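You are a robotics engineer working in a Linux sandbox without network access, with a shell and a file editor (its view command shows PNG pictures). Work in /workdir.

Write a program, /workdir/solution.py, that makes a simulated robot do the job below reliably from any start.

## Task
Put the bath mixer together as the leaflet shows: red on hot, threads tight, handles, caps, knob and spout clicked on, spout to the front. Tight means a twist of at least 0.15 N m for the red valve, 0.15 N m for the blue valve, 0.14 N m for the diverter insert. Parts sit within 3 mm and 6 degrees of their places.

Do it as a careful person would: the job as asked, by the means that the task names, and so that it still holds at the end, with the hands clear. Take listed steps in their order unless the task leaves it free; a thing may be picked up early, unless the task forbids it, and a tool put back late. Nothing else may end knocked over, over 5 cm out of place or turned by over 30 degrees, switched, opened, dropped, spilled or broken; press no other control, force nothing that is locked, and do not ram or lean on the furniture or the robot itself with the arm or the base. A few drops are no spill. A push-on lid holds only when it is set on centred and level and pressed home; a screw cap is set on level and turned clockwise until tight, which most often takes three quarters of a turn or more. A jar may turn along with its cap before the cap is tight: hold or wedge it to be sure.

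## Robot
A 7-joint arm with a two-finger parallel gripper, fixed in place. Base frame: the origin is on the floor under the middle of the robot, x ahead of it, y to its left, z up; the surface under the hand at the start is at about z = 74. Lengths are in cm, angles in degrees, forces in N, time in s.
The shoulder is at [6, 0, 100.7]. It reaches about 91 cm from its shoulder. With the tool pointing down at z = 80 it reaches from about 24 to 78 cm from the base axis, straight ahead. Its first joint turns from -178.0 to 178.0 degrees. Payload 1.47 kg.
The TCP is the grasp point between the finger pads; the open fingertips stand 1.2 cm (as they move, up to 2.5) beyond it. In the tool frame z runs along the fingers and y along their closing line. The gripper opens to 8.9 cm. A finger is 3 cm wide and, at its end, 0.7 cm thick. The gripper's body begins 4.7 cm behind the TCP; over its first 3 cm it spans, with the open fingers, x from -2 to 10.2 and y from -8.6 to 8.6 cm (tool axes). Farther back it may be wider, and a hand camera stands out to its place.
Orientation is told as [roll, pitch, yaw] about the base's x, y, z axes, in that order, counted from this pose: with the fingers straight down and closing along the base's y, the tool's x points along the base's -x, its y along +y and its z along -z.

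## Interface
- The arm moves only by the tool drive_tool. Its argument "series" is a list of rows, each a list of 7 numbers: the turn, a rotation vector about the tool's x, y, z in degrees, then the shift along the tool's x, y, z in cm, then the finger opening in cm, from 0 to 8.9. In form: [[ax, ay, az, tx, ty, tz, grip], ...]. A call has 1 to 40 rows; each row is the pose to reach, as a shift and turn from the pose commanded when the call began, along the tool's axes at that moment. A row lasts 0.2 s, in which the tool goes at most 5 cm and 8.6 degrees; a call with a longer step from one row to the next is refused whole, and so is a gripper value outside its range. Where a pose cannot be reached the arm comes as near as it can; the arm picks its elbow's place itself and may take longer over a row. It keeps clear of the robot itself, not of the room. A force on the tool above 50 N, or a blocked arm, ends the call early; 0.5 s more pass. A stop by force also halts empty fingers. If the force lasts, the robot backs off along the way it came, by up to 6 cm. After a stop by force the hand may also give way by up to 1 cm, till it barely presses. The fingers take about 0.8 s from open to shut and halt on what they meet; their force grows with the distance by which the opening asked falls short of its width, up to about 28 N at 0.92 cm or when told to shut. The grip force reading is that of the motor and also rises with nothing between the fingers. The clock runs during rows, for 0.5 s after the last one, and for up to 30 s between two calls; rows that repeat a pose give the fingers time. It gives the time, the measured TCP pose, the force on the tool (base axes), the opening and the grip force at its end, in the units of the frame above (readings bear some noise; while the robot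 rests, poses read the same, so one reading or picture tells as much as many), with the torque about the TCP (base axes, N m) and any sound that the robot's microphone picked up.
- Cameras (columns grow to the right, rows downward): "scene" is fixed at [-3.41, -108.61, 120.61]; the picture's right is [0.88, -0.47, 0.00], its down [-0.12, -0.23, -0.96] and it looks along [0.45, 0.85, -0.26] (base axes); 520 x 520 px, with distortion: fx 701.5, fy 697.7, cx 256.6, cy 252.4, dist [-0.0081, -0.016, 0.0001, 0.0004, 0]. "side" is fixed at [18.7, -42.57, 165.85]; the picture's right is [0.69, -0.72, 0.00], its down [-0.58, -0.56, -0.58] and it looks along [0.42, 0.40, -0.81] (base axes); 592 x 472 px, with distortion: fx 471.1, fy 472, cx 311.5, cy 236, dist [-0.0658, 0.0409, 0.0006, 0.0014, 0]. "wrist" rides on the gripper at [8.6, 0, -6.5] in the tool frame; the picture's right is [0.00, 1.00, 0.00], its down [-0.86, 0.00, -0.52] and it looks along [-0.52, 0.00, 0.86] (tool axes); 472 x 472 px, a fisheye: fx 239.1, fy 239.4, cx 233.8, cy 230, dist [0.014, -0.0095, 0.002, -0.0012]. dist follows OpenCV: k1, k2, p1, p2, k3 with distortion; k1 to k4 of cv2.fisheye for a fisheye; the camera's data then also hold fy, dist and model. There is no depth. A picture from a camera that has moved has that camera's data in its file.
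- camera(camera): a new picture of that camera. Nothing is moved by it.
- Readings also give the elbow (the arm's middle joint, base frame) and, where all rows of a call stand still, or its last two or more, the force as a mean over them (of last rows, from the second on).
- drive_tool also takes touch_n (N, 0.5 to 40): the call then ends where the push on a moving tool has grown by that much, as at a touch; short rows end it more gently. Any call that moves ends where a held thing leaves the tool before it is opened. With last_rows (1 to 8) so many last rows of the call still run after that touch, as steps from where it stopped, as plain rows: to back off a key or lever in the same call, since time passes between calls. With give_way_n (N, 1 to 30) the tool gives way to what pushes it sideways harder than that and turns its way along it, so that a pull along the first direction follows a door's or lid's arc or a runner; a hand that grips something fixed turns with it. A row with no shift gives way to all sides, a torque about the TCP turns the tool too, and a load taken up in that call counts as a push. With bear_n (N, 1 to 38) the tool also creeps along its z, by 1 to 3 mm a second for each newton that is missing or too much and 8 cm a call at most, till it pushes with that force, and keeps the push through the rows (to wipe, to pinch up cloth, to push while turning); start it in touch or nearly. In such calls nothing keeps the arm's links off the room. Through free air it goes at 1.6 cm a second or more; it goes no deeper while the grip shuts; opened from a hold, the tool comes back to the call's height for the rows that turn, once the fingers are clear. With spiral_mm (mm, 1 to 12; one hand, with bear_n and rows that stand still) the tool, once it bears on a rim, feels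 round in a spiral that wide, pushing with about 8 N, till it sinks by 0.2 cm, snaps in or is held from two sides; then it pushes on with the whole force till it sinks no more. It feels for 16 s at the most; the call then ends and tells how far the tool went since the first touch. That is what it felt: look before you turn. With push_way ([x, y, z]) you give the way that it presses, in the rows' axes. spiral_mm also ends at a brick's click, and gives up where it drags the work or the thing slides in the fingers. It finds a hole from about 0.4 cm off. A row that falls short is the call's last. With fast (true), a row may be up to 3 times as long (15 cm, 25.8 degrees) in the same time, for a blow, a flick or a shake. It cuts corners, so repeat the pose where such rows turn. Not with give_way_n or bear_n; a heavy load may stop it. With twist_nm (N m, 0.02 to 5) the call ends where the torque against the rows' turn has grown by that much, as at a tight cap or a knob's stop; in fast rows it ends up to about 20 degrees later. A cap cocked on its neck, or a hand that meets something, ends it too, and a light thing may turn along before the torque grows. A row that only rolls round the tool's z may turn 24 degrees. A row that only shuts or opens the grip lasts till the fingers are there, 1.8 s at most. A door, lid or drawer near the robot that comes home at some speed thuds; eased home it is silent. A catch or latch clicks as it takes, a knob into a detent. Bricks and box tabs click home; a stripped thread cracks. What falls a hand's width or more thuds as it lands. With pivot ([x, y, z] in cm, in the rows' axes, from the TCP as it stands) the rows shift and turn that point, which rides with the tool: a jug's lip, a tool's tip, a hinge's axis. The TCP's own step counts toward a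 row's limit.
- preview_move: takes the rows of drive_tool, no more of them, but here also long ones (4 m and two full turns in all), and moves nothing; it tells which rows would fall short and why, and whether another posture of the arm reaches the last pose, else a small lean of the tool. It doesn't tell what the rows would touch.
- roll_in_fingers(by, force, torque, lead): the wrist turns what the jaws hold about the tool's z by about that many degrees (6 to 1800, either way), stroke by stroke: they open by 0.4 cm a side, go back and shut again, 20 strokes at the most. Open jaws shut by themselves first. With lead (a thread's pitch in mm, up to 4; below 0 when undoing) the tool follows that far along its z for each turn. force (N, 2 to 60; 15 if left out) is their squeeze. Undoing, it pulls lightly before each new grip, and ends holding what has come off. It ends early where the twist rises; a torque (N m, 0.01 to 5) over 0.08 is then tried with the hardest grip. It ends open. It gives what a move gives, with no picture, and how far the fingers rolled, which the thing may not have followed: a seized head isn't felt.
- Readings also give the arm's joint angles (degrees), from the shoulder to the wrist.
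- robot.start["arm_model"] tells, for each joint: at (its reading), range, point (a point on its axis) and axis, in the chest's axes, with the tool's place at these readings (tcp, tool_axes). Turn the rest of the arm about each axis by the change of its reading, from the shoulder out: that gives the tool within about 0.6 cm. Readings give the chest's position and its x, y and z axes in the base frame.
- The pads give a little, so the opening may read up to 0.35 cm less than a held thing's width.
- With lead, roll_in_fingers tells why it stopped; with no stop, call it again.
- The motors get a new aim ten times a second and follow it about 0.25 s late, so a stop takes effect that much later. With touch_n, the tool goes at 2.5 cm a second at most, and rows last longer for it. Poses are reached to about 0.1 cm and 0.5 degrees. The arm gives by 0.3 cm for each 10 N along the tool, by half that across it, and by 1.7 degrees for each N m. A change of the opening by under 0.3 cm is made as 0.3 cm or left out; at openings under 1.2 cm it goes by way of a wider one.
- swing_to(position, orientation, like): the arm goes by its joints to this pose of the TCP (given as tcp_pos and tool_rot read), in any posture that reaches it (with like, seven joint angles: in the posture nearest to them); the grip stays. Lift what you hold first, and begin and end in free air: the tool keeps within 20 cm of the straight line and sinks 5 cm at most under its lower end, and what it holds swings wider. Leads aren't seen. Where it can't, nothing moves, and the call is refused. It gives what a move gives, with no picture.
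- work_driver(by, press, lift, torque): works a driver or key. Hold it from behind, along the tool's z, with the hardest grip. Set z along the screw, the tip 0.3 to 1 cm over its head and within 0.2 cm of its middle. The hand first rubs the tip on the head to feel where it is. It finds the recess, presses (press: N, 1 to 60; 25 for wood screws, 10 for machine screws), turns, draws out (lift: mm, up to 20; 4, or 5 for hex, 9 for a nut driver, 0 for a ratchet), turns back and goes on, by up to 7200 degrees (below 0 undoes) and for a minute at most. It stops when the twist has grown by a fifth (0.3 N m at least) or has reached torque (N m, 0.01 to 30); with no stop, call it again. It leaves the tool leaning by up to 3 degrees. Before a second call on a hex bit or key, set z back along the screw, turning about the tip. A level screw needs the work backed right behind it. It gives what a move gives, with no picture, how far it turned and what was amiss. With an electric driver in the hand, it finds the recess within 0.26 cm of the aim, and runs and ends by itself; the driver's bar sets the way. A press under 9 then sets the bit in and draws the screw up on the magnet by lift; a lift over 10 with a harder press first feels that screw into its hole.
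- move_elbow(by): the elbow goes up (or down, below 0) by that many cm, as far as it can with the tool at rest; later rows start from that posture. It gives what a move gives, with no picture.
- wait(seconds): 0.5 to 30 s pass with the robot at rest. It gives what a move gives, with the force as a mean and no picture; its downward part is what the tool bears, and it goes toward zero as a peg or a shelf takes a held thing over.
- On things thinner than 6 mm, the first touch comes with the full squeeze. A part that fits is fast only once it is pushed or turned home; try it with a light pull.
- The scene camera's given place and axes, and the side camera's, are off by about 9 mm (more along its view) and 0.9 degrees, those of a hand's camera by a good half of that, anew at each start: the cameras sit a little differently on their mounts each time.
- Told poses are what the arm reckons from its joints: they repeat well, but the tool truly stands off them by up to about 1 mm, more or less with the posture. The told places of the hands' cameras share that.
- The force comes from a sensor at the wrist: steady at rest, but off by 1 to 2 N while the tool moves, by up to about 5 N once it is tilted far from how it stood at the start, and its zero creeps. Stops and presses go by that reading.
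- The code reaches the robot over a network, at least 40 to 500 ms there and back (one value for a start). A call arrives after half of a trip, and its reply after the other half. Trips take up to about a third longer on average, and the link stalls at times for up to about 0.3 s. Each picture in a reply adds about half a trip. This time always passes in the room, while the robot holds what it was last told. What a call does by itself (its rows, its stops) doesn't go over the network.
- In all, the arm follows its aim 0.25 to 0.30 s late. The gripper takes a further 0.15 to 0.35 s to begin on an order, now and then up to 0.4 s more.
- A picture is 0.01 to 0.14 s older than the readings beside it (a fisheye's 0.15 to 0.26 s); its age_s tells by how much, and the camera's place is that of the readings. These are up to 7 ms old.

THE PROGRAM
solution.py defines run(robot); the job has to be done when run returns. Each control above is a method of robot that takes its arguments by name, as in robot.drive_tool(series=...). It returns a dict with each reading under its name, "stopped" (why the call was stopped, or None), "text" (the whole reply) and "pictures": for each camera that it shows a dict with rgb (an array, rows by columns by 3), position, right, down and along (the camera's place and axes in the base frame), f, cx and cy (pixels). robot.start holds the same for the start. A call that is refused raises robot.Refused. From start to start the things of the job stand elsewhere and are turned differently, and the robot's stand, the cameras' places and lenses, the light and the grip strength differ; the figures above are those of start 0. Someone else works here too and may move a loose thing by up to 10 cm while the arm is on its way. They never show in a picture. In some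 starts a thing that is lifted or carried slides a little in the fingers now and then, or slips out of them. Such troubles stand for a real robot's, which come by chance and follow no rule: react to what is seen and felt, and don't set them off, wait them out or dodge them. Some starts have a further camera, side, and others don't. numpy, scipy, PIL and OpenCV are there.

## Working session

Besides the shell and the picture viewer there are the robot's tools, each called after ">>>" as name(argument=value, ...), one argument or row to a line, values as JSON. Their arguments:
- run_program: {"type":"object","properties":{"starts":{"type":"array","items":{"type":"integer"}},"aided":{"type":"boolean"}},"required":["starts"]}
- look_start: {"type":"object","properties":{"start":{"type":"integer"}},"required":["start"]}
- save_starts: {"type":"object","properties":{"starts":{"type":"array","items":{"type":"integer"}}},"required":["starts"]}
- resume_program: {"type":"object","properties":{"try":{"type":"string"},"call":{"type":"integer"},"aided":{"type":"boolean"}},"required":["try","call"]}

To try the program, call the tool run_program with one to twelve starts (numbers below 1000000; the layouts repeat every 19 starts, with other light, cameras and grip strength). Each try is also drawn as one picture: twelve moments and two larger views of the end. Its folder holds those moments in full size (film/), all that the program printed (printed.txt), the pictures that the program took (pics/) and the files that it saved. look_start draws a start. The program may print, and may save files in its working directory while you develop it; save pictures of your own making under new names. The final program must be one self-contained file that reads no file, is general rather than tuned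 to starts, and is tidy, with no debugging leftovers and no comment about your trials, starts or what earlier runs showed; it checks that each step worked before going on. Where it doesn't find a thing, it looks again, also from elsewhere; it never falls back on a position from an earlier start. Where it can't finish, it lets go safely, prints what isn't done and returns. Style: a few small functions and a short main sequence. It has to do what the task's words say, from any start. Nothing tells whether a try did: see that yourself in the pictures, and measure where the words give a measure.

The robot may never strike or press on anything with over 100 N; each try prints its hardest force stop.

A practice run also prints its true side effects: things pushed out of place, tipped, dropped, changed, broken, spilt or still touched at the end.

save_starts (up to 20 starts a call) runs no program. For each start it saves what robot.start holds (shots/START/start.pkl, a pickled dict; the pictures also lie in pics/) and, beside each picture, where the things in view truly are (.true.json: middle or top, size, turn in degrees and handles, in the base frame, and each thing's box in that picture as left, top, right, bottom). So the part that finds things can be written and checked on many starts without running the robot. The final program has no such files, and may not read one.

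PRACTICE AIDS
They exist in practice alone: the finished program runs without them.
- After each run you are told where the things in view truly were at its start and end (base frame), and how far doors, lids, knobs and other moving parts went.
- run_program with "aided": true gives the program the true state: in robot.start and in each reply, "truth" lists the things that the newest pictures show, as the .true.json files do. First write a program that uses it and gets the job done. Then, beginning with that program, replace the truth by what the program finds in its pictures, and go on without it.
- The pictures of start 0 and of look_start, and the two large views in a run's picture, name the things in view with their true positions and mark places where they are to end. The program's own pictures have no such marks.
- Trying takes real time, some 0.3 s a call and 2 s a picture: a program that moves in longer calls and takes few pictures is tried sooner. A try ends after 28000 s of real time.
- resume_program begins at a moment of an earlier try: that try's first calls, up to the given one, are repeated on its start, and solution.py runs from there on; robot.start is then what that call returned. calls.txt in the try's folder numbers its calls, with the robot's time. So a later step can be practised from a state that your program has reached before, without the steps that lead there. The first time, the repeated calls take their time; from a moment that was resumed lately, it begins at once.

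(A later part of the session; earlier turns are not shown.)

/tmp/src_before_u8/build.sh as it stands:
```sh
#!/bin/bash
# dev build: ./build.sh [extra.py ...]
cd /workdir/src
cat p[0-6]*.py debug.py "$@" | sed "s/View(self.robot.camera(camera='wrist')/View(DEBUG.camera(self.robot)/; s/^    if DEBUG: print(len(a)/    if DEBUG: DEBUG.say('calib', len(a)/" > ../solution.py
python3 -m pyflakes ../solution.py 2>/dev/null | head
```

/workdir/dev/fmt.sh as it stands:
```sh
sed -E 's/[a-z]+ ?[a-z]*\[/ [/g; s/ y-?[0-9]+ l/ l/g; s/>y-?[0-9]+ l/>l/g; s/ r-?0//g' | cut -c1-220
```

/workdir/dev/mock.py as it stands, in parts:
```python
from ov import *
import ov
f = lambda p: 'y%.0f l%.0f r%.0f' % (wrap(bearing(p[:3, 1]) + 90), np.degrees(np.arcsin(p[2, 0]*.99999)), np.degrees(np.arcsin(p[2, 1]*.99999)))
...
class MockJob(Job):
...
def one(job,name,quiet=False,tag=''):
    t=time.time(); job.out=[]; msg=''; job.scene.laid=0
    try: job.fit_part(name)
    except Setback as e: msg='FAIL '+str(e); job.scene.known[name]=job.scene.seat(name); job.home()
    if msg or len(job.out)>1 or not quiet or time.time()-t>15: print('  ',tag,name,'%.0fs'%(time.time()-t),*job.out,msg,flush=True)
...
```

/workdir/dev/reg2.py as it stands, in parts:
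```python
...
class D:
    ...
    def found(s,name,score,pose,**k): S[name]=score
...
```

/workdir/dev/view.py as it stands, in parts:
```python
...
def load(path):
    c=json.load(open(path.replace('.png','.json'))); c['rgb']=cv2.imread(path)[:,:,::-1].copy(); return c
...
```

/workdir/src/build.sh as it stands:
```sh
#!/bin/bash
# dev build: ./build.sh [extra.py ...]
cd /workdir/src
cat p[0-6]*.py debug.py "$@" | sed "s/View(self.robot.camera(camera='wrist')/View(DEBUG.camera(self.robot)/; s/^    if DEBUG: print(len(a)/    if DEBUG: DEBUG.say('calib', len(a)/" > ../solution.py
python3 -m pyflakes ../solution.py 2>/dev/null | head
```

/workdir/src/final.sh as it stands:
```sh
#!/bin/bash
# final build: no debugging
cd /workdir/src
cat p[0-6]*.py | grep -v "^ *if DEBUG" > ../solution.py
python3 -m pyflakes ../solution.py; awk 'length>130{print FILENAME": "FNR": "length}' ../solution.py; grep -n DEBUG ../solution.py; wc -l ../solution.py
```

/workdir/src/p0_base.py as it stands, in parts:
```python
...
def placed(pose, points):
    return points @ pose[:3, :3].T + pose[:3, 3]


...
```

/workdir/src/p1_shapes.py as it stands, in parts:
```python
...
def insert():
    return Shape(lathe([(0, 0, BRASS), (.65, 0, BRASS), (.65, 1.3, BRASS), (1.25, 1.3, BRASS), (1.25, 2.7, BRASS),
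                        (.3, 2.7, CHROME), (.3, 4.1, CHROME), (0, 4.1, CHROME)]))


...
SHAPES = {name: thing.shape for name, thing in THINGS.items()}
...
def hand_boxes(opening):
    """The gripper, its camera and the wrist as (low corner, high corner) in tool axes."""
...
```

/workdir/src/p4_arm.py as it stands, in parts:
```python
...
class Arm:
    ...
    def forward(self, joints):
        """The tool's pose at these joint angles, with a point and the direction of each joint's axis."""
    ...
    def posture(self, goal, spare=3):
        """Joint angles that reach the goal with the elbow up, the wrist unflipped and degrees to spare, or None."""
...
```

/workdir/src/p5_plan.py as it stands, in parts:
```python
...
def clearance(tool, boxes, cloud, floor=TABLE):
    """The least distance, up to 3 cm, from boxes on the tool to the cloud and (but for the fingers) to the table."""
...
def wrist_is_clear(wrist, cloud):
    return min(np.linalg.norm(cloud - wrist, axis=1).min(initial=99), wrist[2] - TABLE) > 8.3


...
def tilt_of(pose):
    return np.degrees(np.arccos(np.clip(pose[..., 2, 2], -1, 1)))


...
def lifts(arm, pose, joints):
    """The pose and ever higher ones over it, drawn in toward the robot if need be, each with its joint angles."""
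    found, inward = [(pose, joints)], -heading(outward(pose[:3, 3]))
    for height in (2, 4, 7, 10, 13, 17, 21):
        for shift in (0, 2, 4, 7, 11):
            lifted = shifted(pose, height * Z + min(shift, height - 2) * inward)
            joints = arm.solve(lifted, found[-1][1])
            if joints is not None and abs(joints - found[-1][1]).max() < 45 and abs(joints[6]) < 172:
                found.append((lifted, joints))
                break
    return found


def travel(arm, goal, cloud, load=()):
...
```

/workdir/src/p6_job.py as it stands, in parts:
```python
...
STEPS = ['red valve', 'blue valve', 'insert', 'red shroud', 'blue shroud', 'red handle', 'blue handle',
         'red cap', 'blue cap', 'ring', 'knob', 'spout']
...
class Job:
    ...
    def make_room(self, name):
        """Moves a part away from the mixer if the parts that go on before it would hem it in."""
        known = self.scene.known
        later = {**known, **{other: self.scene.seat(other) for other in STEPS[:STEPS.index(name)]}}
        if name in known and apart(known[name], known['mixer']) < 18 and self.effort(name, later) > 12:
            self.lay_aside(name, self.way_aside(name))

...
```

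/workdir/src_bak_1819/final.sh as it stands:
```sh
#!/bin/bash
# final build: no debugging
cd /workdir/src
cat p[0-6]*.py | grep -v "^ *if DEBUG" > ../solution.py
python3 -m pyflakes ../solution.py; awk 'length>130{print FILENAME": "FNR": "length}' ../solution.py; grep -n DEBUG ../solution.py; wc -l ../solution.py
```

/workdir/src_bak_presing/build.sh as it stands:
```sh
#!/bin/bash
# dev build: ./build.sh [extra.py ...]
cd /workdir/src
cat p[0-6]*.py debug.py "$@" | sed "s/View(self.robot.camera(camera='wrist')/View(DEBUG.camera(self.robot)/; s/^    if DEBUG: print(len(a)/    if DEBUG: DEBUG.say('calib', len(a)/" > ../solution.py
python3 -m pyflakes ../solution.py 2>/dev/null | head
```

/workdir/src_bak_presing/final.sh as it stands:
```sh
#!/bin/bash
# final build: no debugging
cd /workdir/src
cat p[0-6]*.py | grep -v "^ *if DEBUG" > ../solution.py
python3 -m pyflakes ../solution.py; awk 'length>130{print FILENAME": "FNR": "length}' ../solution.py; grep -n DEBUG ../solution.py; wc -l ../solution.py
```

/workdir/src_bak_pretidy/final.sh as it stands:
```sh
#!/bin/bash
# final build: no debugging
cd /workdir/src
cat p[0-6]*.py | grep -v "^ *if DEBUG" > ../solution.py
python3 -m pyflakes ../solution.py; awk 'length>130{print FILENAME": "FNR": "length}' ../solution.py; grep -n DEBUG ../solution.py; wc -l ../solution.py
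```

```bash
cd /workdir; src/build.sh; cd dev; export OMP_NUM_THREADS=1 OPENBLAS_NUM_THREADS=1; head -12 ov.py; ls W; (timeout 500 python3 mock.py q 0 1 2 3 4 5 6 7 8 9 > /tmp/m1.txt 2>&1 &  timeout 500 python3 mock.py q 10 11 12 13 14 15 16 17 18 > /tmp/m2.txt 2>&1; wait); cat /tmp/m1.txt /tmp/m2.txt | bash fmt.sh
```

```text
import sys,glob,pickle,os,time
DEBUG=False
for f in sorted(glob.glob('/workdir/src/p[0-6]*.py')): exec(compile(open(f).read(),f,'exec'))
np.set_printoptions(precision=2, suppress=True, linewidth=170)
from view import save
DOWN=np.diag([-1.,1,-1])
def rund(d): return [pickle.load(open(f,'rb')) for f in sorted(glob.glob('/workdir/runs/'+d+'/v*.pkl'))]
def mk(c): return View(c,frame(c['tcp'],Rotation.from_euler('xyz',c['rpy'],degrees=True).as_matrix()@DOWN),c.get('opening',8.87))
def views(d,n=99):
    V=[mk(c) for c in rund(d)]; f='/tmp/mount_%s.npy'%d
    if not os.path.exists(f): np.save(f,calibrate(V[:n]))
    m=np.load(f); return [v.develop(m) for v in V]
W0.pkl
W1.pkl
W10.pkl
W11.pkl
W12.pkl
W13.pkl
W14.pkl
W15.pkl
W16.pkl
W17.pkl
W18.pkl
W2.pkl
W3.pkl
W4.pkl
W5.pkl
W6.pkl
W7.pkl
W8.pkl
W9.pkl
0
    insert 9 [8.5 w0.6 l0>l0 t90>90]  [7.6 w2.5 l-22>l67 t90>0] 
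1
2
3
    insert 10 [4.8 w1.3 l0>l0 t90>90]  [7.6 w2.5 l-30>l60 t90>0] 
4
   room 32 [28.6 w2.0 l-30 r-12>l27 r15 t39>95]
    insert 11 [6.3 w2.5 l32 r14>l7 t65>90] FAIL there is no clear way
5
6
7
8
9
      unreachable  [77.39 17.77 85.18]
10
    red valve 5s  [1.1 w2.6 l0>l0 t90>90]  [7.1 w2.6 l-15>l75 t90>0] 
    insert 16 [0.2 w2.5 l0>l0 t90>90]  [7.6 w2.5 l-30>l60 t90>0] 
11
12
13
    red valve 30s  [9.2 w1.6 l7 r-15>l7 t90>90]  [7.1 w2.6 l-15>l75 t90>0] 
    insert 16 [6.1 w4.2 l0>l0 t90>90]  [7.6 w2.5 l-22>l67 t90>0] 
14
    red valve 7s  [0.9 w2.6 l7>l7 t90>90]  [7.1 w2.6 l-15>l75 t90>0] 
    insert 12 [2.8 w2.5 l0 r-15>l0 t90>90]  [7.6 w2.5 l-22>l67 t90>0] 
15
16
    knob 17 [4.6 w2.4 l37>l37 t0>0] 
17
    insert 10 [6.7 w1.3 l7>l7 t90>90]  [7.6 w2.5 l-22>l67 t90>0] 
18
```

```bash
cd /workdir/dev; export OMP_NUM_THREADS=1 OPENBLAS_NUM_THREADS=1; sed 's#/workdir/src/#/workdir/src_bak_presing/#' ov.py > /tmp/ov.py; sed 's/^from ov import/from ov import/' mock.py > /tmp/mock.py; cp view.py /tmp/; (timeout 400 python3 /tmp/mock.py q 4 9 13 > /tmp/m1.txt 2>&1 &  timeout 400 python3 /tmp/mock.py q 0 3 10 14 16 17 > /tmp/m2.txt 2>&1; wait); cat /tmp/m1.txt /tmp/m2.txt | bash fmt.sh; cat mkW.py
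```

```text
4
   room 30 [28.6 w2.0 l-30 r-12>l27 r15 t39>95]
    insert 13 [5.4 w2.5 l25 r14>l0 t65>90]  [7.6 w2.5 l-30>l60 t90>0] 
9
      unreachable  [77.39 17.77 85.18]
13
    red valve 27s  [9.2 w1.6 l7 r-15>l7 t90>90]  [7.1 w2.6 l-15>l75 t90>0] 
    insert 15 [6.1 w4.2 l0>l0 t90>90]  [7.6 w2.5 l-22>l67 t90>0] 
0
    insert 10 [8.5 w0.6 l0>l0 t90>90]  [7.6 w2.5 l-22>l67 t90>0] 
3
    insert 8 [4.8 w1.3 l0>l0 t90>90]  [7.6 w2.5 l-30>l60 t90>0] 
10
    red valve 5s  [1.1 w2.6 l0>l0 t90>90]  [7.1 w2.6 l-15>l75 t90>0] 
    insert 16 [0.2 w2.5 l0>l0 t90>90]  [7.6 w2.5 l-30>l60 t90>0] 
14
    red valve 7s  [0.9 w2.6 l7>l7 t90>90]  [7.1 w2.6 l-15>l75 t90>0] 
    insert 12 [2.8 w2.5 l0 r-15>l0 t90>90]  [7.6 w2.5 l-22>l67 t90>0] 
16
    knob 17 [4.5 w2.4 l37>l37 t0>0] 
17
    insert 9 [6.7 w1.3 l7>l7 t90>90]  [7.6 w2.5 l-22>l67 t90>0] 
from ov import *
for s in map(int,sys.argv[1:]):
    d=[x for x in ('016_start%d'%s,'019_start%d'%s) if os.path.exists('/workdir/runs/'+x)][0]
    C=rund(d); V=[mk(c) for c in C[:10]]; m=calibrate(V); V=[v.develop(m) for v in V]; T=truths(V); t=time.time()
    W=find_all(V,{},{}); out='%d hot %d '%(s,hot_side(V,W['mixer']))
    for k in THINGS:
        if k not in W: out+='| %s MISSING'%k; continue
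        c=placed(W[k],SHAPES[k].middle); e=[(np.linalg.norm((c-x['centre'])[:2]),x['tilt']) for x in T if kind(x)==k or kind(x)=='shroud' and 'shroud' in k]
        if e and (min(e)[0]>(3.2 if k=='leaflet' else .4) or k!='leaflet' and abs(min(e)[1]-tilt_of(W[k]))>6): out+='| %s e%.1f t%.0f/%d'%(k,min(e)[0],tilt_of(W[k]),min(e)[1])
    print(out,round(time.time()-t),flush=True); pickle.dump(W,open('W/W%d.pkl'%s,'wb'))
```

```bash
cd /workdir/dev; export OMP_NUM_THREADS=1 OPENBLAS_NUM_THREADS=1; diff ../src/p5_plan.py ../src_bak_presing/p5_plan.py; cat > /tmp/t4.py <<'E'
import sys; sys.path.insert(0,'/workdir/dev')
import mock
from mock import *
import ov, traceback
known=pickle.load(open('/workdir/dev/W/W4.pkl','rb'))
for k,p in known.items(): print(k, placed(p,SHAPES[k].middle), round(float(tilt_of(p))))
job=MockJob(known)
for name in STEPS[1:]:
    try: job.make_room(name)
    except Setback as e: print('room FAIL',name,e)
print(job.out)
for name in STEPS[:2]: one(job,name)
orig=ov.travel
def tr(arm,goal,cloud,load=()):
    try: return orig(arm,goal,cloud,load)
    except NoWay as e:
        print('NOWAY from',arm.pose[:3,3],f(arm.pose),arm.joints,'to',goal[:3,3],f(goal),arm.posture(goal),'open',arm.opening,len(load))
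        boxes=np.array([*hand_boxes(arm.opening),*load])
        for end in ((arm.pose,arm.joints),(goal,arm.posture(goal))):
            for pose,j in lifts(arm,*end):
                tool,pts,_=arm.forward(j)
                print('   ',pose[:3,3],j,round(clearance(tool,boxes,cloud),2),wrist_is_clear(pts[4],cloud))
        raise
ov.travel=tr
one(job,'insert')
E
timeout 300 python3 /tmp/t4.py
```

```text
40,41c40
<     folded, straight = max(0, 45 - joints[3]), max(0, 15 - min(abs(joints[5]), abs(above[5])))
<     return 5 * (1 - gap) ** 2 + (joints[6] / 200) ** 2 + (folded + straight) / 5
---
>     return 5 * (1 - gap) ** 2 + (joints[6] / 200) ** 2 + max(0, 45 - joints[3]) / 5
mixer [63.   -0.98 78.38] 0
leaflet [87.93 -7.19 87.19] 0
valve holder [58.97 19.01 75.2 ] 0
spout holder [ 59.  -21.   76.9] 0
spout [ 59.66 -13.64  76.64] 39
red valve [68.39 38.21 75.2 ] 90
red handle [ 48.8  -35.69  75.3 ] 0
red cap [51.37 -1.13 74.8 ] 0
red shroud [73.63  1.12 75.1 ] 0
blue valve [44.89  4.78 75.2 ] 90
blue handle [ 62.89 -35.35  75.3 ] 0
blue cap [51.15 -9.1  74.8 ] 0
blue shroud [72.18 16.25 75.1 ] 0
insert [54.05 -1.74 75.46] 65
ring [ 41.62 -17.34  74.5 ] 0
knob [50.51 24.84 75.19] 0
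['spout[28.6 w2.0 y-86 l-30 r-12>y-151 l27 r15 t39>95]']
    red valve 2s red valve[7.2 w2.6 y65 l22 r-0>y150 l-67 r0 t90>0] 
    blue valve 3s blue valv[7.2 w2.6 y106 l-15 r0>y-15 l75 r0 t90>0] 
NOWAY from [53.67 -1.34 81.61] y24 l32 r14 [ -8.94  11.89   0.   152.8  -22.21 -21.02 -14.01] to [46.57 35.57 81.33] y45 l7 r0 [ 41.09  20.9    0.   119.39   0.96  32.24  -4.66] open 2.5 1
    [53.67 -1.34 81.61] [ -8.94  11.89   0.   152.8  -22.21 -21.02 -14.01] 1.52 True
    [53.67 -1.34 83.61] [-10.86   7.86   0.   152.25 -31.63 -17.18  -5.99] 3.0 True
    [53.67 -1.34 85.61] [-14.85   4.95   0.   148.67 -55.8  -13.57  15.25] 3.0 True
    [46.57 35.57 81.33] [ 41.09  20.9    0.   119.39   0.96  32.24  -4.66] 3.0 True
    [46.57 35.57 83.33] [ 41.08  18.54   0.   118.94   0.88  35.04  -4.59] 3.0 True
    [46.57 35.57 85.33] [ 41.07  16.41   0.   118.16   0.83  37.95  -4.53] 3.0 True
    [46.57 35.57 88.33] [ 41.05  13.63   0.   116.46   0.76  42.42  -4.46] 3.0 True
    [46.57 35.57 91.33] [ 41.04  11.18   0.   114.39   0.71  46.95  -4.39] 3.0 True
    [46.57 35.57 94.33] [ 41.03   9.16   0.   111.83   0.66  51.54  -4.33] 3.0 True
    [46.57 35.57 98.33] [ 41.02   7.14   0.   107.64   0.61  57.74  -4.26] 3.0 True
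    [ 46.57  35.57 102.33] [ 41.01   5.94   0.   102.53   0.58  64.05  -4.19] 3.0 True
    insert 8s insert[6.3 w2.5 y24 l32 r14>y45 l7 r0 t65>90] FAIL there is no clear way
```

```bash
cd /workdir/runs; ls | tail -40 | tr '\n' ' '; echo; grep -l "no clear way" */printed.txt | tr '\n' ' '; echo; grep -h -E "^(red|blue|insert|ring|knob|spout|mixer)[a-z ]*: " 03[5-9]*/printed.txt 04*/printed.txt | sed 's/^[^:]*: //' | sort | uniq -c | sort -rn
```

```text
037_start82 037_start83 037_start86 037_start87 037_start96 038_start104 038_start90 038_start91 038_start92 038_start93 038_start94 038_start95 038_start99 039_start200 039_start201 039_start202 039_start203 039_start204 039_start205 040_start206 040_start207 040_start208 040_start209 040_start210 040_start211 040_start212 041_start213 041_start214 041_start215 041_start216 041_start217 041_start218 042_start215 042_start221 042_start224 042_start229 043_start230 043_start232 043_start235 043_start239 

     22 it slipped out of the fingers
     19 dropped by the harness
     15 it is not where it was seen
     12 it was not found
      5 it would not go on
      4 the fingers did not get it
      1 its thread did not come tight
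      1 it is not home
```

```bash
cd /workdir; python3 - <<'E'
p='src/p5_plan.py'
s=open(p).read()
old='''    """The pose and ever higher ones over it, drawn in toward the robot if need be, each with its joint angles."""
'''
new='''    """The pose and ever higher ones, with their joint angles: straight up, drawn in, at last by the shoulder alone."""
'''
assert old in s
s=s.replace(old,new)
old='''                found.append((lifted, joints))
                break
    return found
'''
new='''                found.append((lifted, joints))
                break
    raised = [found[-1][1] - angle * np.eye(7)[1] for angle in (10, 20)]
    return found + [(arm.forward(joints)[0], joints) for joints in raised]
'''
assert old in s
s=s.replace(old,new)
open(p,'w').write(s)
E
awk 'length>120{print FILENAME": "FNR": "length}' src/p[0-6]*.py | grep -v xx; cd dev; export OMP_NUM_THREADS=1 OPENBLAS_NUM_THREADS=1; (timeout 300 python3 /tmp/t4.py | tail -4 > /tmp/m1.txt 2>&1 & T=150 timeout 400 python3 odd.py 5 8 red_cap knob > /tmp/m2.txt 2>&1; wait); cat /tmp/m1.txt; cat /tmp/m2.txt | bash fmt.sh | head -60
```

```text
src/p3_find.py: 217: 132
src/p6_job.py: 88: 146
['spout[28.6 w2.0 y-86 l-30 r-12>y-151 l27 r15 t39>95]']
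    red valve 2s red valve[7.2 w2.6 y65 l22 r-0>y150 l-67 r0 t90>0] 
    blue valve 3s blue valv[7.2 w2.6 y106 l-15 r0>y-15 l75 r0 t90>0] 
    insert 11s insert[6.3 w2.5 y24 l32 r14>y45 l7 r0 t65>90] insert[7.6 w2.5 y45 l-30 r0>y-0 l60 r0 t90>0] 
   L12 [52.  1.] t150 d3.6 red cap 7s  [13.3 w2.2 l-22>l37 t150>90]  [8.3 w2.2 l-15>l75 t90>0] 
   L10 [73. 22.] t150 d4.1 knob 11 [13.6 w2.4 l-30>l37 t150>82]  [8.8 w2.4 l-30>l52 t83>0] 
   L9 [49. -7.] t150 d3.6 red cap 9s  [13.6 w2.2 l-7>l52 t150>90]  [8.3 w2.2 l-15>l75 t90>0] 
   L1 [ 55. -17.] t150 d0.8 knob 25 [21.1 w2.9 l60 r-1>l-22 t150>90]  [8.8 w2.4 l-30>l52 t83>0] 
   L8 [ 45. -14.] t150 d6.9 red cap 10s  [14.0 w2.2 l-7>l52 t150>90]  [8.3 w2.2 l-15>l75 t90>0] 
   L9 [50. 29.] t150 d5.5 knob 15 [13.5 w2.4 l-15>l45 t150>90]  [8.8 w2.4 l-30>l52 t83>0] 
   L5 [41. -9.] t150 d0.6 red cap 8s  [13.6 w2.2 l-30>l37 t150>82]  [8.3 w2.2 l-15>l75 t90>0] 
   L13 [49. 25.] t150 d0.1 knob 10 [15.5 w2.4 l-8 r7>l52 t150>90]  [8.8 w2.4 l-30>l52 t83>0] 
```

```bash
cd /workdir; src/final.sh; awk 'length>120{print FNR": "length}' solution.py; python3 dev/unused.py 2>&1 | tail -5; python3 -c "import ast;ast.parse(open('/workdir/solution.py').read())"
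```

```text
1513 ../solution.py
unused def __init__
unused def __init__
unused def __init__
unused def __init__
unused def __init__
python3.13: No module named pyflakes
```

>>> run_program(
  starts=[300,301,302,303,304,305],
  aided=false,
)

```text
start 300: the program ran to its end; ended at 1260 s after 613 calls; force stops 0; side effects: none; picture: runs/044_start300/film.png
truly, at the start (base frame, cm): chrome shroud middle [39.5, 23.1, 75.1], turned -56.0 degrees; chrome shroud middle [52.0, 8.6, 75.1], turned -21.0 degrees; spout ring middle [40.7, 13.5, 74.5], turned -8.0 degrees; red valve middle [52.6, 17.3, 75.2], turned -11.0 degrees; blue valve middle [47.3, 31.0, 75.2], turned -155.0 degrees; red cross handle middle [53.3, -27.7, 75.3], turned -62.0 degrees; blue cross handle middle [67.7, -27.2, 75.3], turned -59.0 degrees; red index cap middle [51.1, 2.8, 74.8], turned -66.0 degrees; blue index cap middle [41.3, -2.5, 74.8], turned -105.0 degrees; diverter insert middle [44.6, 6.8, 75.2], turned -53.0 degrees; diverter knob middle [53.7, 45.9, 75.2], turned -73.0 degrees; swan spout middle [61.6, -14.1, 80.5], turned -90.0 degrees; spout holder middle [61.8, -14.1, 76.9], turned -90.0 degrees
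truly, at the end (base frame, cm): chrome shroud middle [62.0, -3.5, 83.9], turned -56.0 degrees; chrome shroud middle [62.0, 11.5, 83.9], turned -52.0 degrees; spout ring middle [61.9, 4.0, 82.3], turned 36.0 degrees; red valve middle [62.0, 11.5, 83.9], turned -150.0 degrees; blue valve middle [62.0, -3.5, 83.9], turned -172.0 degrees; red cross handle middle [62.0, 11.5, 86.5], turned 90.0 degrees; blue cross handle middle [62.0, -3.5, 86.5], turned -91.0 degrees; red index cap middle [62.0, 11.5, 88.1], turned -142.0 degrees; blue index cap middle [62.0, -3.5, 88.1], turned -105.0 degrees; diverter insert middle [66.6, 4.0, 83.6], turned -121.0 degrees; diverter knob middle [66.6, 4.0, 85.6], turned -75.0 degrees; swan spout middle [58.0, 4.0, 86.5], turned -90.0 degrees; spout holder middle [61.8, -14.1, 76.9], turned -90.0 degrees; valve holder middle [59.0, 24.0, 75.2], turned -90.0 degrees; leaflet middle [87.9, -7.4, 87.3], turned -84.0 degrees
insert: it slipped out of the fingers
insert: it was not found
blue handle: it slipped out of the fingers
The mixer is put together.

start 301: the program ran to its end; ended at 966 s after 412 calls; force stops 0; side effects: none; picture: runs/044_start301/film.png
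truly, at the start (base frame, cm): chrome shroud middle [76.2, 21.4, 75.1], turned -116.0 degrees; chrome shroud middle [51.2, 14.9, 75.1], turned 0.0 degrees; spout ring middle [32.2, 17.3, 74.5], turned 109.0 degrees; red valve middle [41.4, 10.4, 75.2], turned -7.0 degrees; blue valve middle [43.4, 40.0, 75.2], turned -39.0 degrees; red cross handle middle [44.3, -11.3, 75.3], turned -108.0 degrees; blue cross handle middle [69.4, -26.8, 75.3], turned -109.0 degrees; red index cap middle [48.9, 5.4, 74.8], turned -107.0 degrees; blue index cap middle [46.2, -1.2, 74.8], turned -3.0 degrees; diverter insert middle [72.1, 8.5, 75.2], turned 122.0 degrees; diverter knob middle [66.3, 58.7, 75.2], turned -30.0 degrees; swan spout middle [65.7, -10.5, 80.5], turned -71.0 degrees; valve holder middle [59.0, 29.0, 75.2], turned -90.0 degrees
truly, at the end (base frame, cm): chrome shroud middle [62.0, 1.6, 83.9], turned -162.0 degrees; chrome shroud middle [62.0, 16.5, 83.9], turned -30.0 degrees; spout ring middle [62.1, 9.0, 82.3], turned 152.0 degrees; red valve middle [62.0, 16.5, 83.9], turned -165.0 degrees; blue valve middle [62.0, 1.5, 83.9], turned -180.0 degrees; red cross handle middle [62.0, 16.5, 86.5], turned -90.0 degrees; blue cross handle middle [62.0, 1.5, 86.5], turned -90.0 degrees; red index cap middle [62.0, 16.5, 88.2], turned -137.0 degrees; blue index cap middle [62.0, 1.5, 88.1], turned -4.0 degrees; diverter insert middle [66.6, 9.0, 83.6], turned 177.0 degrees; diverter knob middle [66.6, 9.0, 85.6], turned -74.0 degrees; swan spout middle [58.0, 9.0, 86.5], turned -89.0 degrees; spout holder middle [65.8, -10.4, 76.9], turned -71.0 degrees; valve holder middle [59.0, 29.0, 75.2], turned -90.0 degrees; leaflet middle [93.0, 9.3, 87.3], turned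 -85.0 degrees
The mixer is put together.

start 302: the program ran to its end; ended at 1046 s after 439 calls; force stops 0; side effects: none; picture: runs/044_start302/film.png
truly, at the start (base frame, cm): chrome shroud middle [44.6, 16.2, 75.1], turned -144.0 degrees; chrome shroud middle [55.0, 31.3, 75.1], turned 3.0 degrees; spout ring middle [81.0, 18.4, 74.5], turned -48.0 degrees; red valve middle [51.2, 4.1, 75.2], turned -9.0 degrees; blue valve middle [63.5, 28.3, 75.2], turned 150.0 degrees; red cross handle middle [52.6, -35.4, 75.3], turned -15.0 degrees; blue cross handle middle [67.3, -27.6, 75.3], turned -37.0 degrees; red index cap middle [50.5, -2.6, 74.8], turned -84.0 degrees; blue index cap middle [53.6, -13.7, 74.8], turned -92.0 degrees; diverter insert middle [71.8, -1.5, 75.2], turned 75.0 degrees; diverter knob middle [69.4, 28.8, 75.2], turned -88.0 degrees; swan spout middle [64.0, -18.5, 80.5], turned -89.0 degrees; spout holder middle [64.2, -18.5, 76.9], turned -89.0 degrees
truly, at the end (base frame, cm): chrome shroud middle [62.0, 6.5, 83.9], turned -144.0 degrees; chrome shroud middle [62.0, -8.5, 83.9], turned -12.0 degrees; spout ring middle [62.0, -0.9, 82.3], turned 162.0 degrees; red valve middle [62.0, 6.5, 83.9], turned -176.0 degrees; blue valve middle [62.0, -8.5, 83.9], turned 169.0 degrees; red cross handle middle [62.0, 6.5, 86.5], turned 0.0 degrees; blue cross handle middle [62.0, -8.5, 86.5], turned 0.0 degrees; red index cap middle [62.0, 6.5, 88.1], turned -129.0 degrees; blue index cap middle [62.0, -8.5, 88.2], turned 55.0 degrees; diverter insert middle [66.6, -1.0, 83.6], turned 180.0 degrees; diverter knob middle [66.6, -1.0, 85.6], turned -88.0 degrees; swan spout middle [58.0, -1.0, 86.5], turned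 -90.0 degrees; spout holder middle [64.1, -18.4, 76.9], turned -89.0 degrees; valve holder middle [59.0, 19.0, 75.2], turned -90.0 degrees; leaflet middle [91.0, -10.3, 87.3], turned -74.0 degrees
The mixer is put together.

start 303: the program ran to its end; ended at 1232 s after 505 calls; force stops 0; side effects: none; picture: runs/044_start303/film.png
truly, at the start (base frame, cm): chrome shroud middle [46.4, 12.2, 75.1], turned -149.0 degrees; chrome shroud middle [65.5, 36.8, 75.1], turned -113.0 degrees; spout ring middle [77.8, 8.8, 74.5], turned 147.0 degrees; red valve middle [44.4, 33.3, 75.2], turned -127.0 degrees; blue valve middle [38.4, 13.7, 75.2], turned -16.0 degrees; red cross handle middle [47.5, -20.3, 75.3], turned -116.0 degrees; blue cross handle middle [69.8, -19.6, 75.3], turned 9.0 degrees; red index cap middle [53.3, 12.6, 74.8], turned -101.0 degrees; blue index cap middle [48.6, -2.8, 74.8], turned -121.0 degrees; diverter insert middle [44.9, 45.2, 75.2], turned -11.0 degrees; diverter knob middle [56.3, 36.4, 75.2], turned 123.0 degrees; swan spout middle [58.3, -9.7, 80.5], turned -88.0 degrees
truly, at the end (base frame, cm): chrome shroud middle [62.0, 16.5, 83.9], turned -128.0 degrees; chrome shroud middle [62.1, 1.5, 83.9], turned -158.0 degrees; spout ring middle [62.0, 9.0, 82.3], turned 150.0 degrees; red valve middle [62.0, 16.5, 83.9], turned -161.0 degrees; blue valve middle [62.0, 1.5, 83.9], turned 143.0 degrees; red cross handle middle [62.0, 16.5, 86.5], turned -90.0 degrees; blue cross handle middle [62.0, 1.5, 86.5], turned 0.0 degrees; red index cap middle [62.0, 16.5, 88.1], turned 109.0 degrees; blue index cap middle [62.0, 1.5, 88.1], turned -122.0 degrees; diverter insert middle [66.6, 9.0, 83.6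], turned 143.0 degrees; diverter knob middle [66.6, 9.0, 85.6], turned 139.0 degrees; swan spout middle [58.0, 9.0, 86.5], turned -89.0 degrees; spout holder middle [58.5, -9.7, 76.9], turned -88.0 degrees; valve holder middle [59.0, 29.0, 75.2], turned -90.0 degrees; leaflet middle [93.6, 20.3, 87.3], turned -90.0 degrees
red valve: it is not where it was seen
insert: it slipped out of the fingers
The mixer is put together.

start 304: the program ran to its end; ended at 1012 s after 441 calls; force stops 0; side effects: none; picture: runs/044_start304/film.png
truly, at the start (base frame, cm): chrome shroud middle [73.5, 36.2, 75.1], turned 170.0 degrees; chrome shroud middle [65.9, 29.4, 75.1], turned -47.0 degrees; spout ring middle [41.1, 30.5, 74.5], turned -169.0 degrees; red valve middle [48.6, 27.7, 75.2], turned 149.0 degrees; blue valve middle [46.9, -7.7, 75.2], turned -137.0 degrees; red cross handle middle [47.4, -33.0, 75.3], turned 48.0 degrees; blue cross handle middle [64.7, -34.5, 75.3], turned -135.0 degrees; red index cap middle [53.6, -4.8, 74.8], turned -36.0 degrees; blue index cap middle [54.7, -20.6, 74.8], turned -38.0 degrees; diverter insert middle [64.5, -14.7, 75.2], turned 154.0 degrees; diverter knob middle [45.6, 37.8, 75.2], turned 153.0 degrees; swan spout middle [66.1, -23.4, 80.5], turned -103.0 degrees; spout holder middle [66.3, -23.5, 76.9], turned -103.0 degrees
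truly, at the end (base frame, cm): chrome shroud middle [62.0, -8.5, 83.9], turned 140.0 degrees; chrome shroud middle [62.0, 6.5, 83.9], turned -46.0 degrees; spout ring middle [62.0, -1.0, 82.3], turned -120.0 degrees; red valve middle [62.0, 6.5, 83.9], turned 165.0 degrees; blue valve middle [62.0, -8.5, 83.9], turned -149.0 degrees; red cross handle middle [62.0, 6.5, 86.5], turned 90.0 degrees; blue cross handle middle [62.0, -8.5, 86.5], turned -180.0 degrees; red index cap middle [62.0, 6.5, 88.1], turned 174.0 degrees; blue index cap middle [62.0, -8.5, 88.1], turned -67.0 degrees; diverter insert middle [66.6, -1.0, 83.6], turned 146.0 degrees; diverter knob middle [66.6, -1.0, 85.6], turned 148.0 degrees; swan spout middle [58.0, -1.1, 86.5], turned -89.0 degrees; valve holder middle [59.0, 19.0, 75.2], turned -90.0 degrees; leaflet middle [88.5, 5.1, 87.3], turned -84.0 degrees; spout holder middle [66.2, -23.5, 76.9], turned -103.0 degrees
The mixer is put together.

start 305: the program ran to its end; ended at 1034 s after 407 calls; force stops 0; side effects: none; picture: runs/044_start305/film.png
truly, at the start (base frame, cm): chrome shroud middle [45.1, 18.3, 75.1], turned -48.0 degrees; chrome shroud middle [62.6, 31.8, 75.1], turned 178.0 degrees; spout ring middle [76.8, 17.7, 74.5], turned -141.0 degrees; red valve middle [77.7, 5.0, 75.2], turned -90.0 degrees; blue valve middle [77.3, -7.9, 75.2], turned 168.0 degrees; red cross handle middle [42.2, -36.6, 75.3], turned -82.0 degrees; blue cross handle middle [55.2, -42.7, 75.3], turned -84.0 degrees; red index cap middle [45.0, -13.6, 74.8], turned 173.0 degrees; blue index cap middle [51.4, -26.3, 74.8], turned -102.0 degrees; diverter insert middle [64.7, 5.4, 75.2], turned -19.0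 degrees; diverter knob middle [51.4, -5.8, 75.2], turned -9.0 degrees; swan spout middle [64.6, -30.4, 80.5], turned -83.0 degrees; valve holder middle [53.1, 5.9, 75.2], turned -68.0 degrees
truly, at the end (base frame, cm): chrome shroud middle [62.0, -18.5, 83.9], turned -63.0 degrees; chrome shroud middle [61.9, -3.5, 83.9], turned 177.0 degrees; spout ring middle [62.0, -11.0, 82.3], turned 64.0 degrees; red valve middle [62.0, -3.5, 83.9], turned 75.0 degrees; blue valve middle [62.0, -18.5, 83.9], turned -149.0 degrees; red cross handle middle [62.0, -3.5, 86.5], turned -90.0 degrees; blue cross handle middle [62.0, -18.5, 86.5], turned -90.0 degrees; red index cap middle [62.0, -3.4, 88.2], turned 172.0 degrees; blue index cap middle [62.0, -18.5, 88.1], turned -102.0 degrees; diverter insert middle [66.6, -11.0, 83.6], turned 61.0 degrees; diverter knob middle [66.6, -11.0, 85.6], turned -70.0 degrees; swan spout middle [58.0, -11.0, 86.5], turned -89.0 degrees; valve holder middle [53.1, 5.9, 75.2], turned -68.0 degrees; spout holder middle [64.7, -30.3, 76.9], turned -83.0 degrees; leaflet middle [94.0, -4.0, 87.3], turned -94.0 degrees
The mixer is put together.
```

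View /workdir/runs/044_start300/film.png

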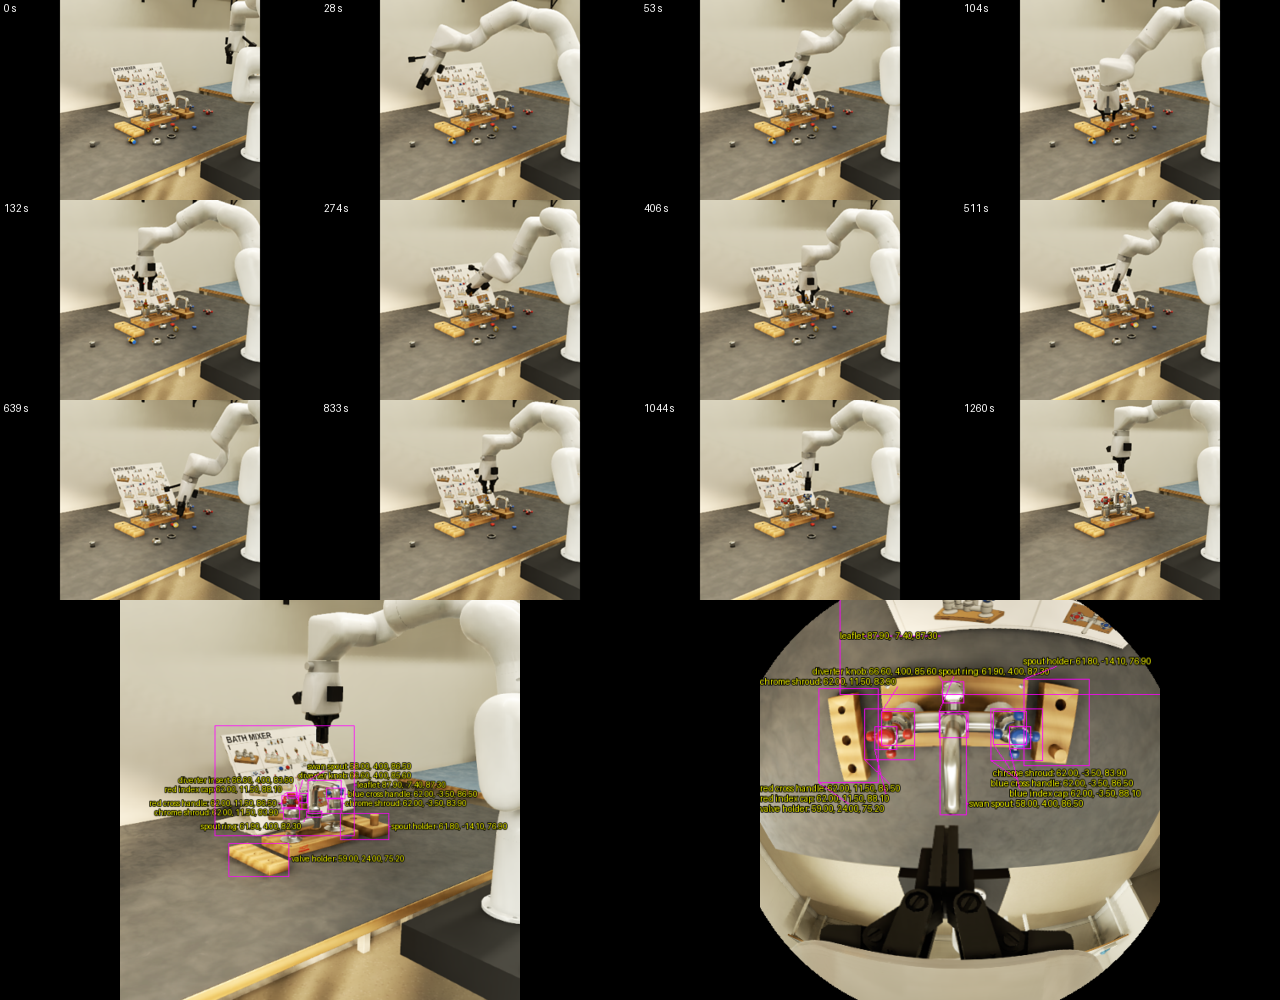

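```bash
cd /workdir; cp solution.py solution_v044.py.bak; ls runs/044_start300 | head; wc -l runs/044_start300/calls.txt; sed -n 1,12p runs/044_start300/calls.txt | cut -c1-200; cat runs/044_start300/printed.txt
```

```text
calls.txt
film
film.png
pics
printed.txt
solution.py
609 runs/044_start300/calls.txt
1 1.0 s drive_tool
2 8.5 s drive_tool
3 9.6 s wait
4 9.7 s camera
5 11.7 s swing_to
6 12.8 s wait
7 12.9 s camera
8 14.7 s swing_to
9 15.8 s wait
10 15.8 s camera
11 17.9 s swing_to
12 19.0 s wait
insert: it slipped out of the fingers
insert: it was not found
blue handle: it slipped out of the fingers
The mixer is put together.
```

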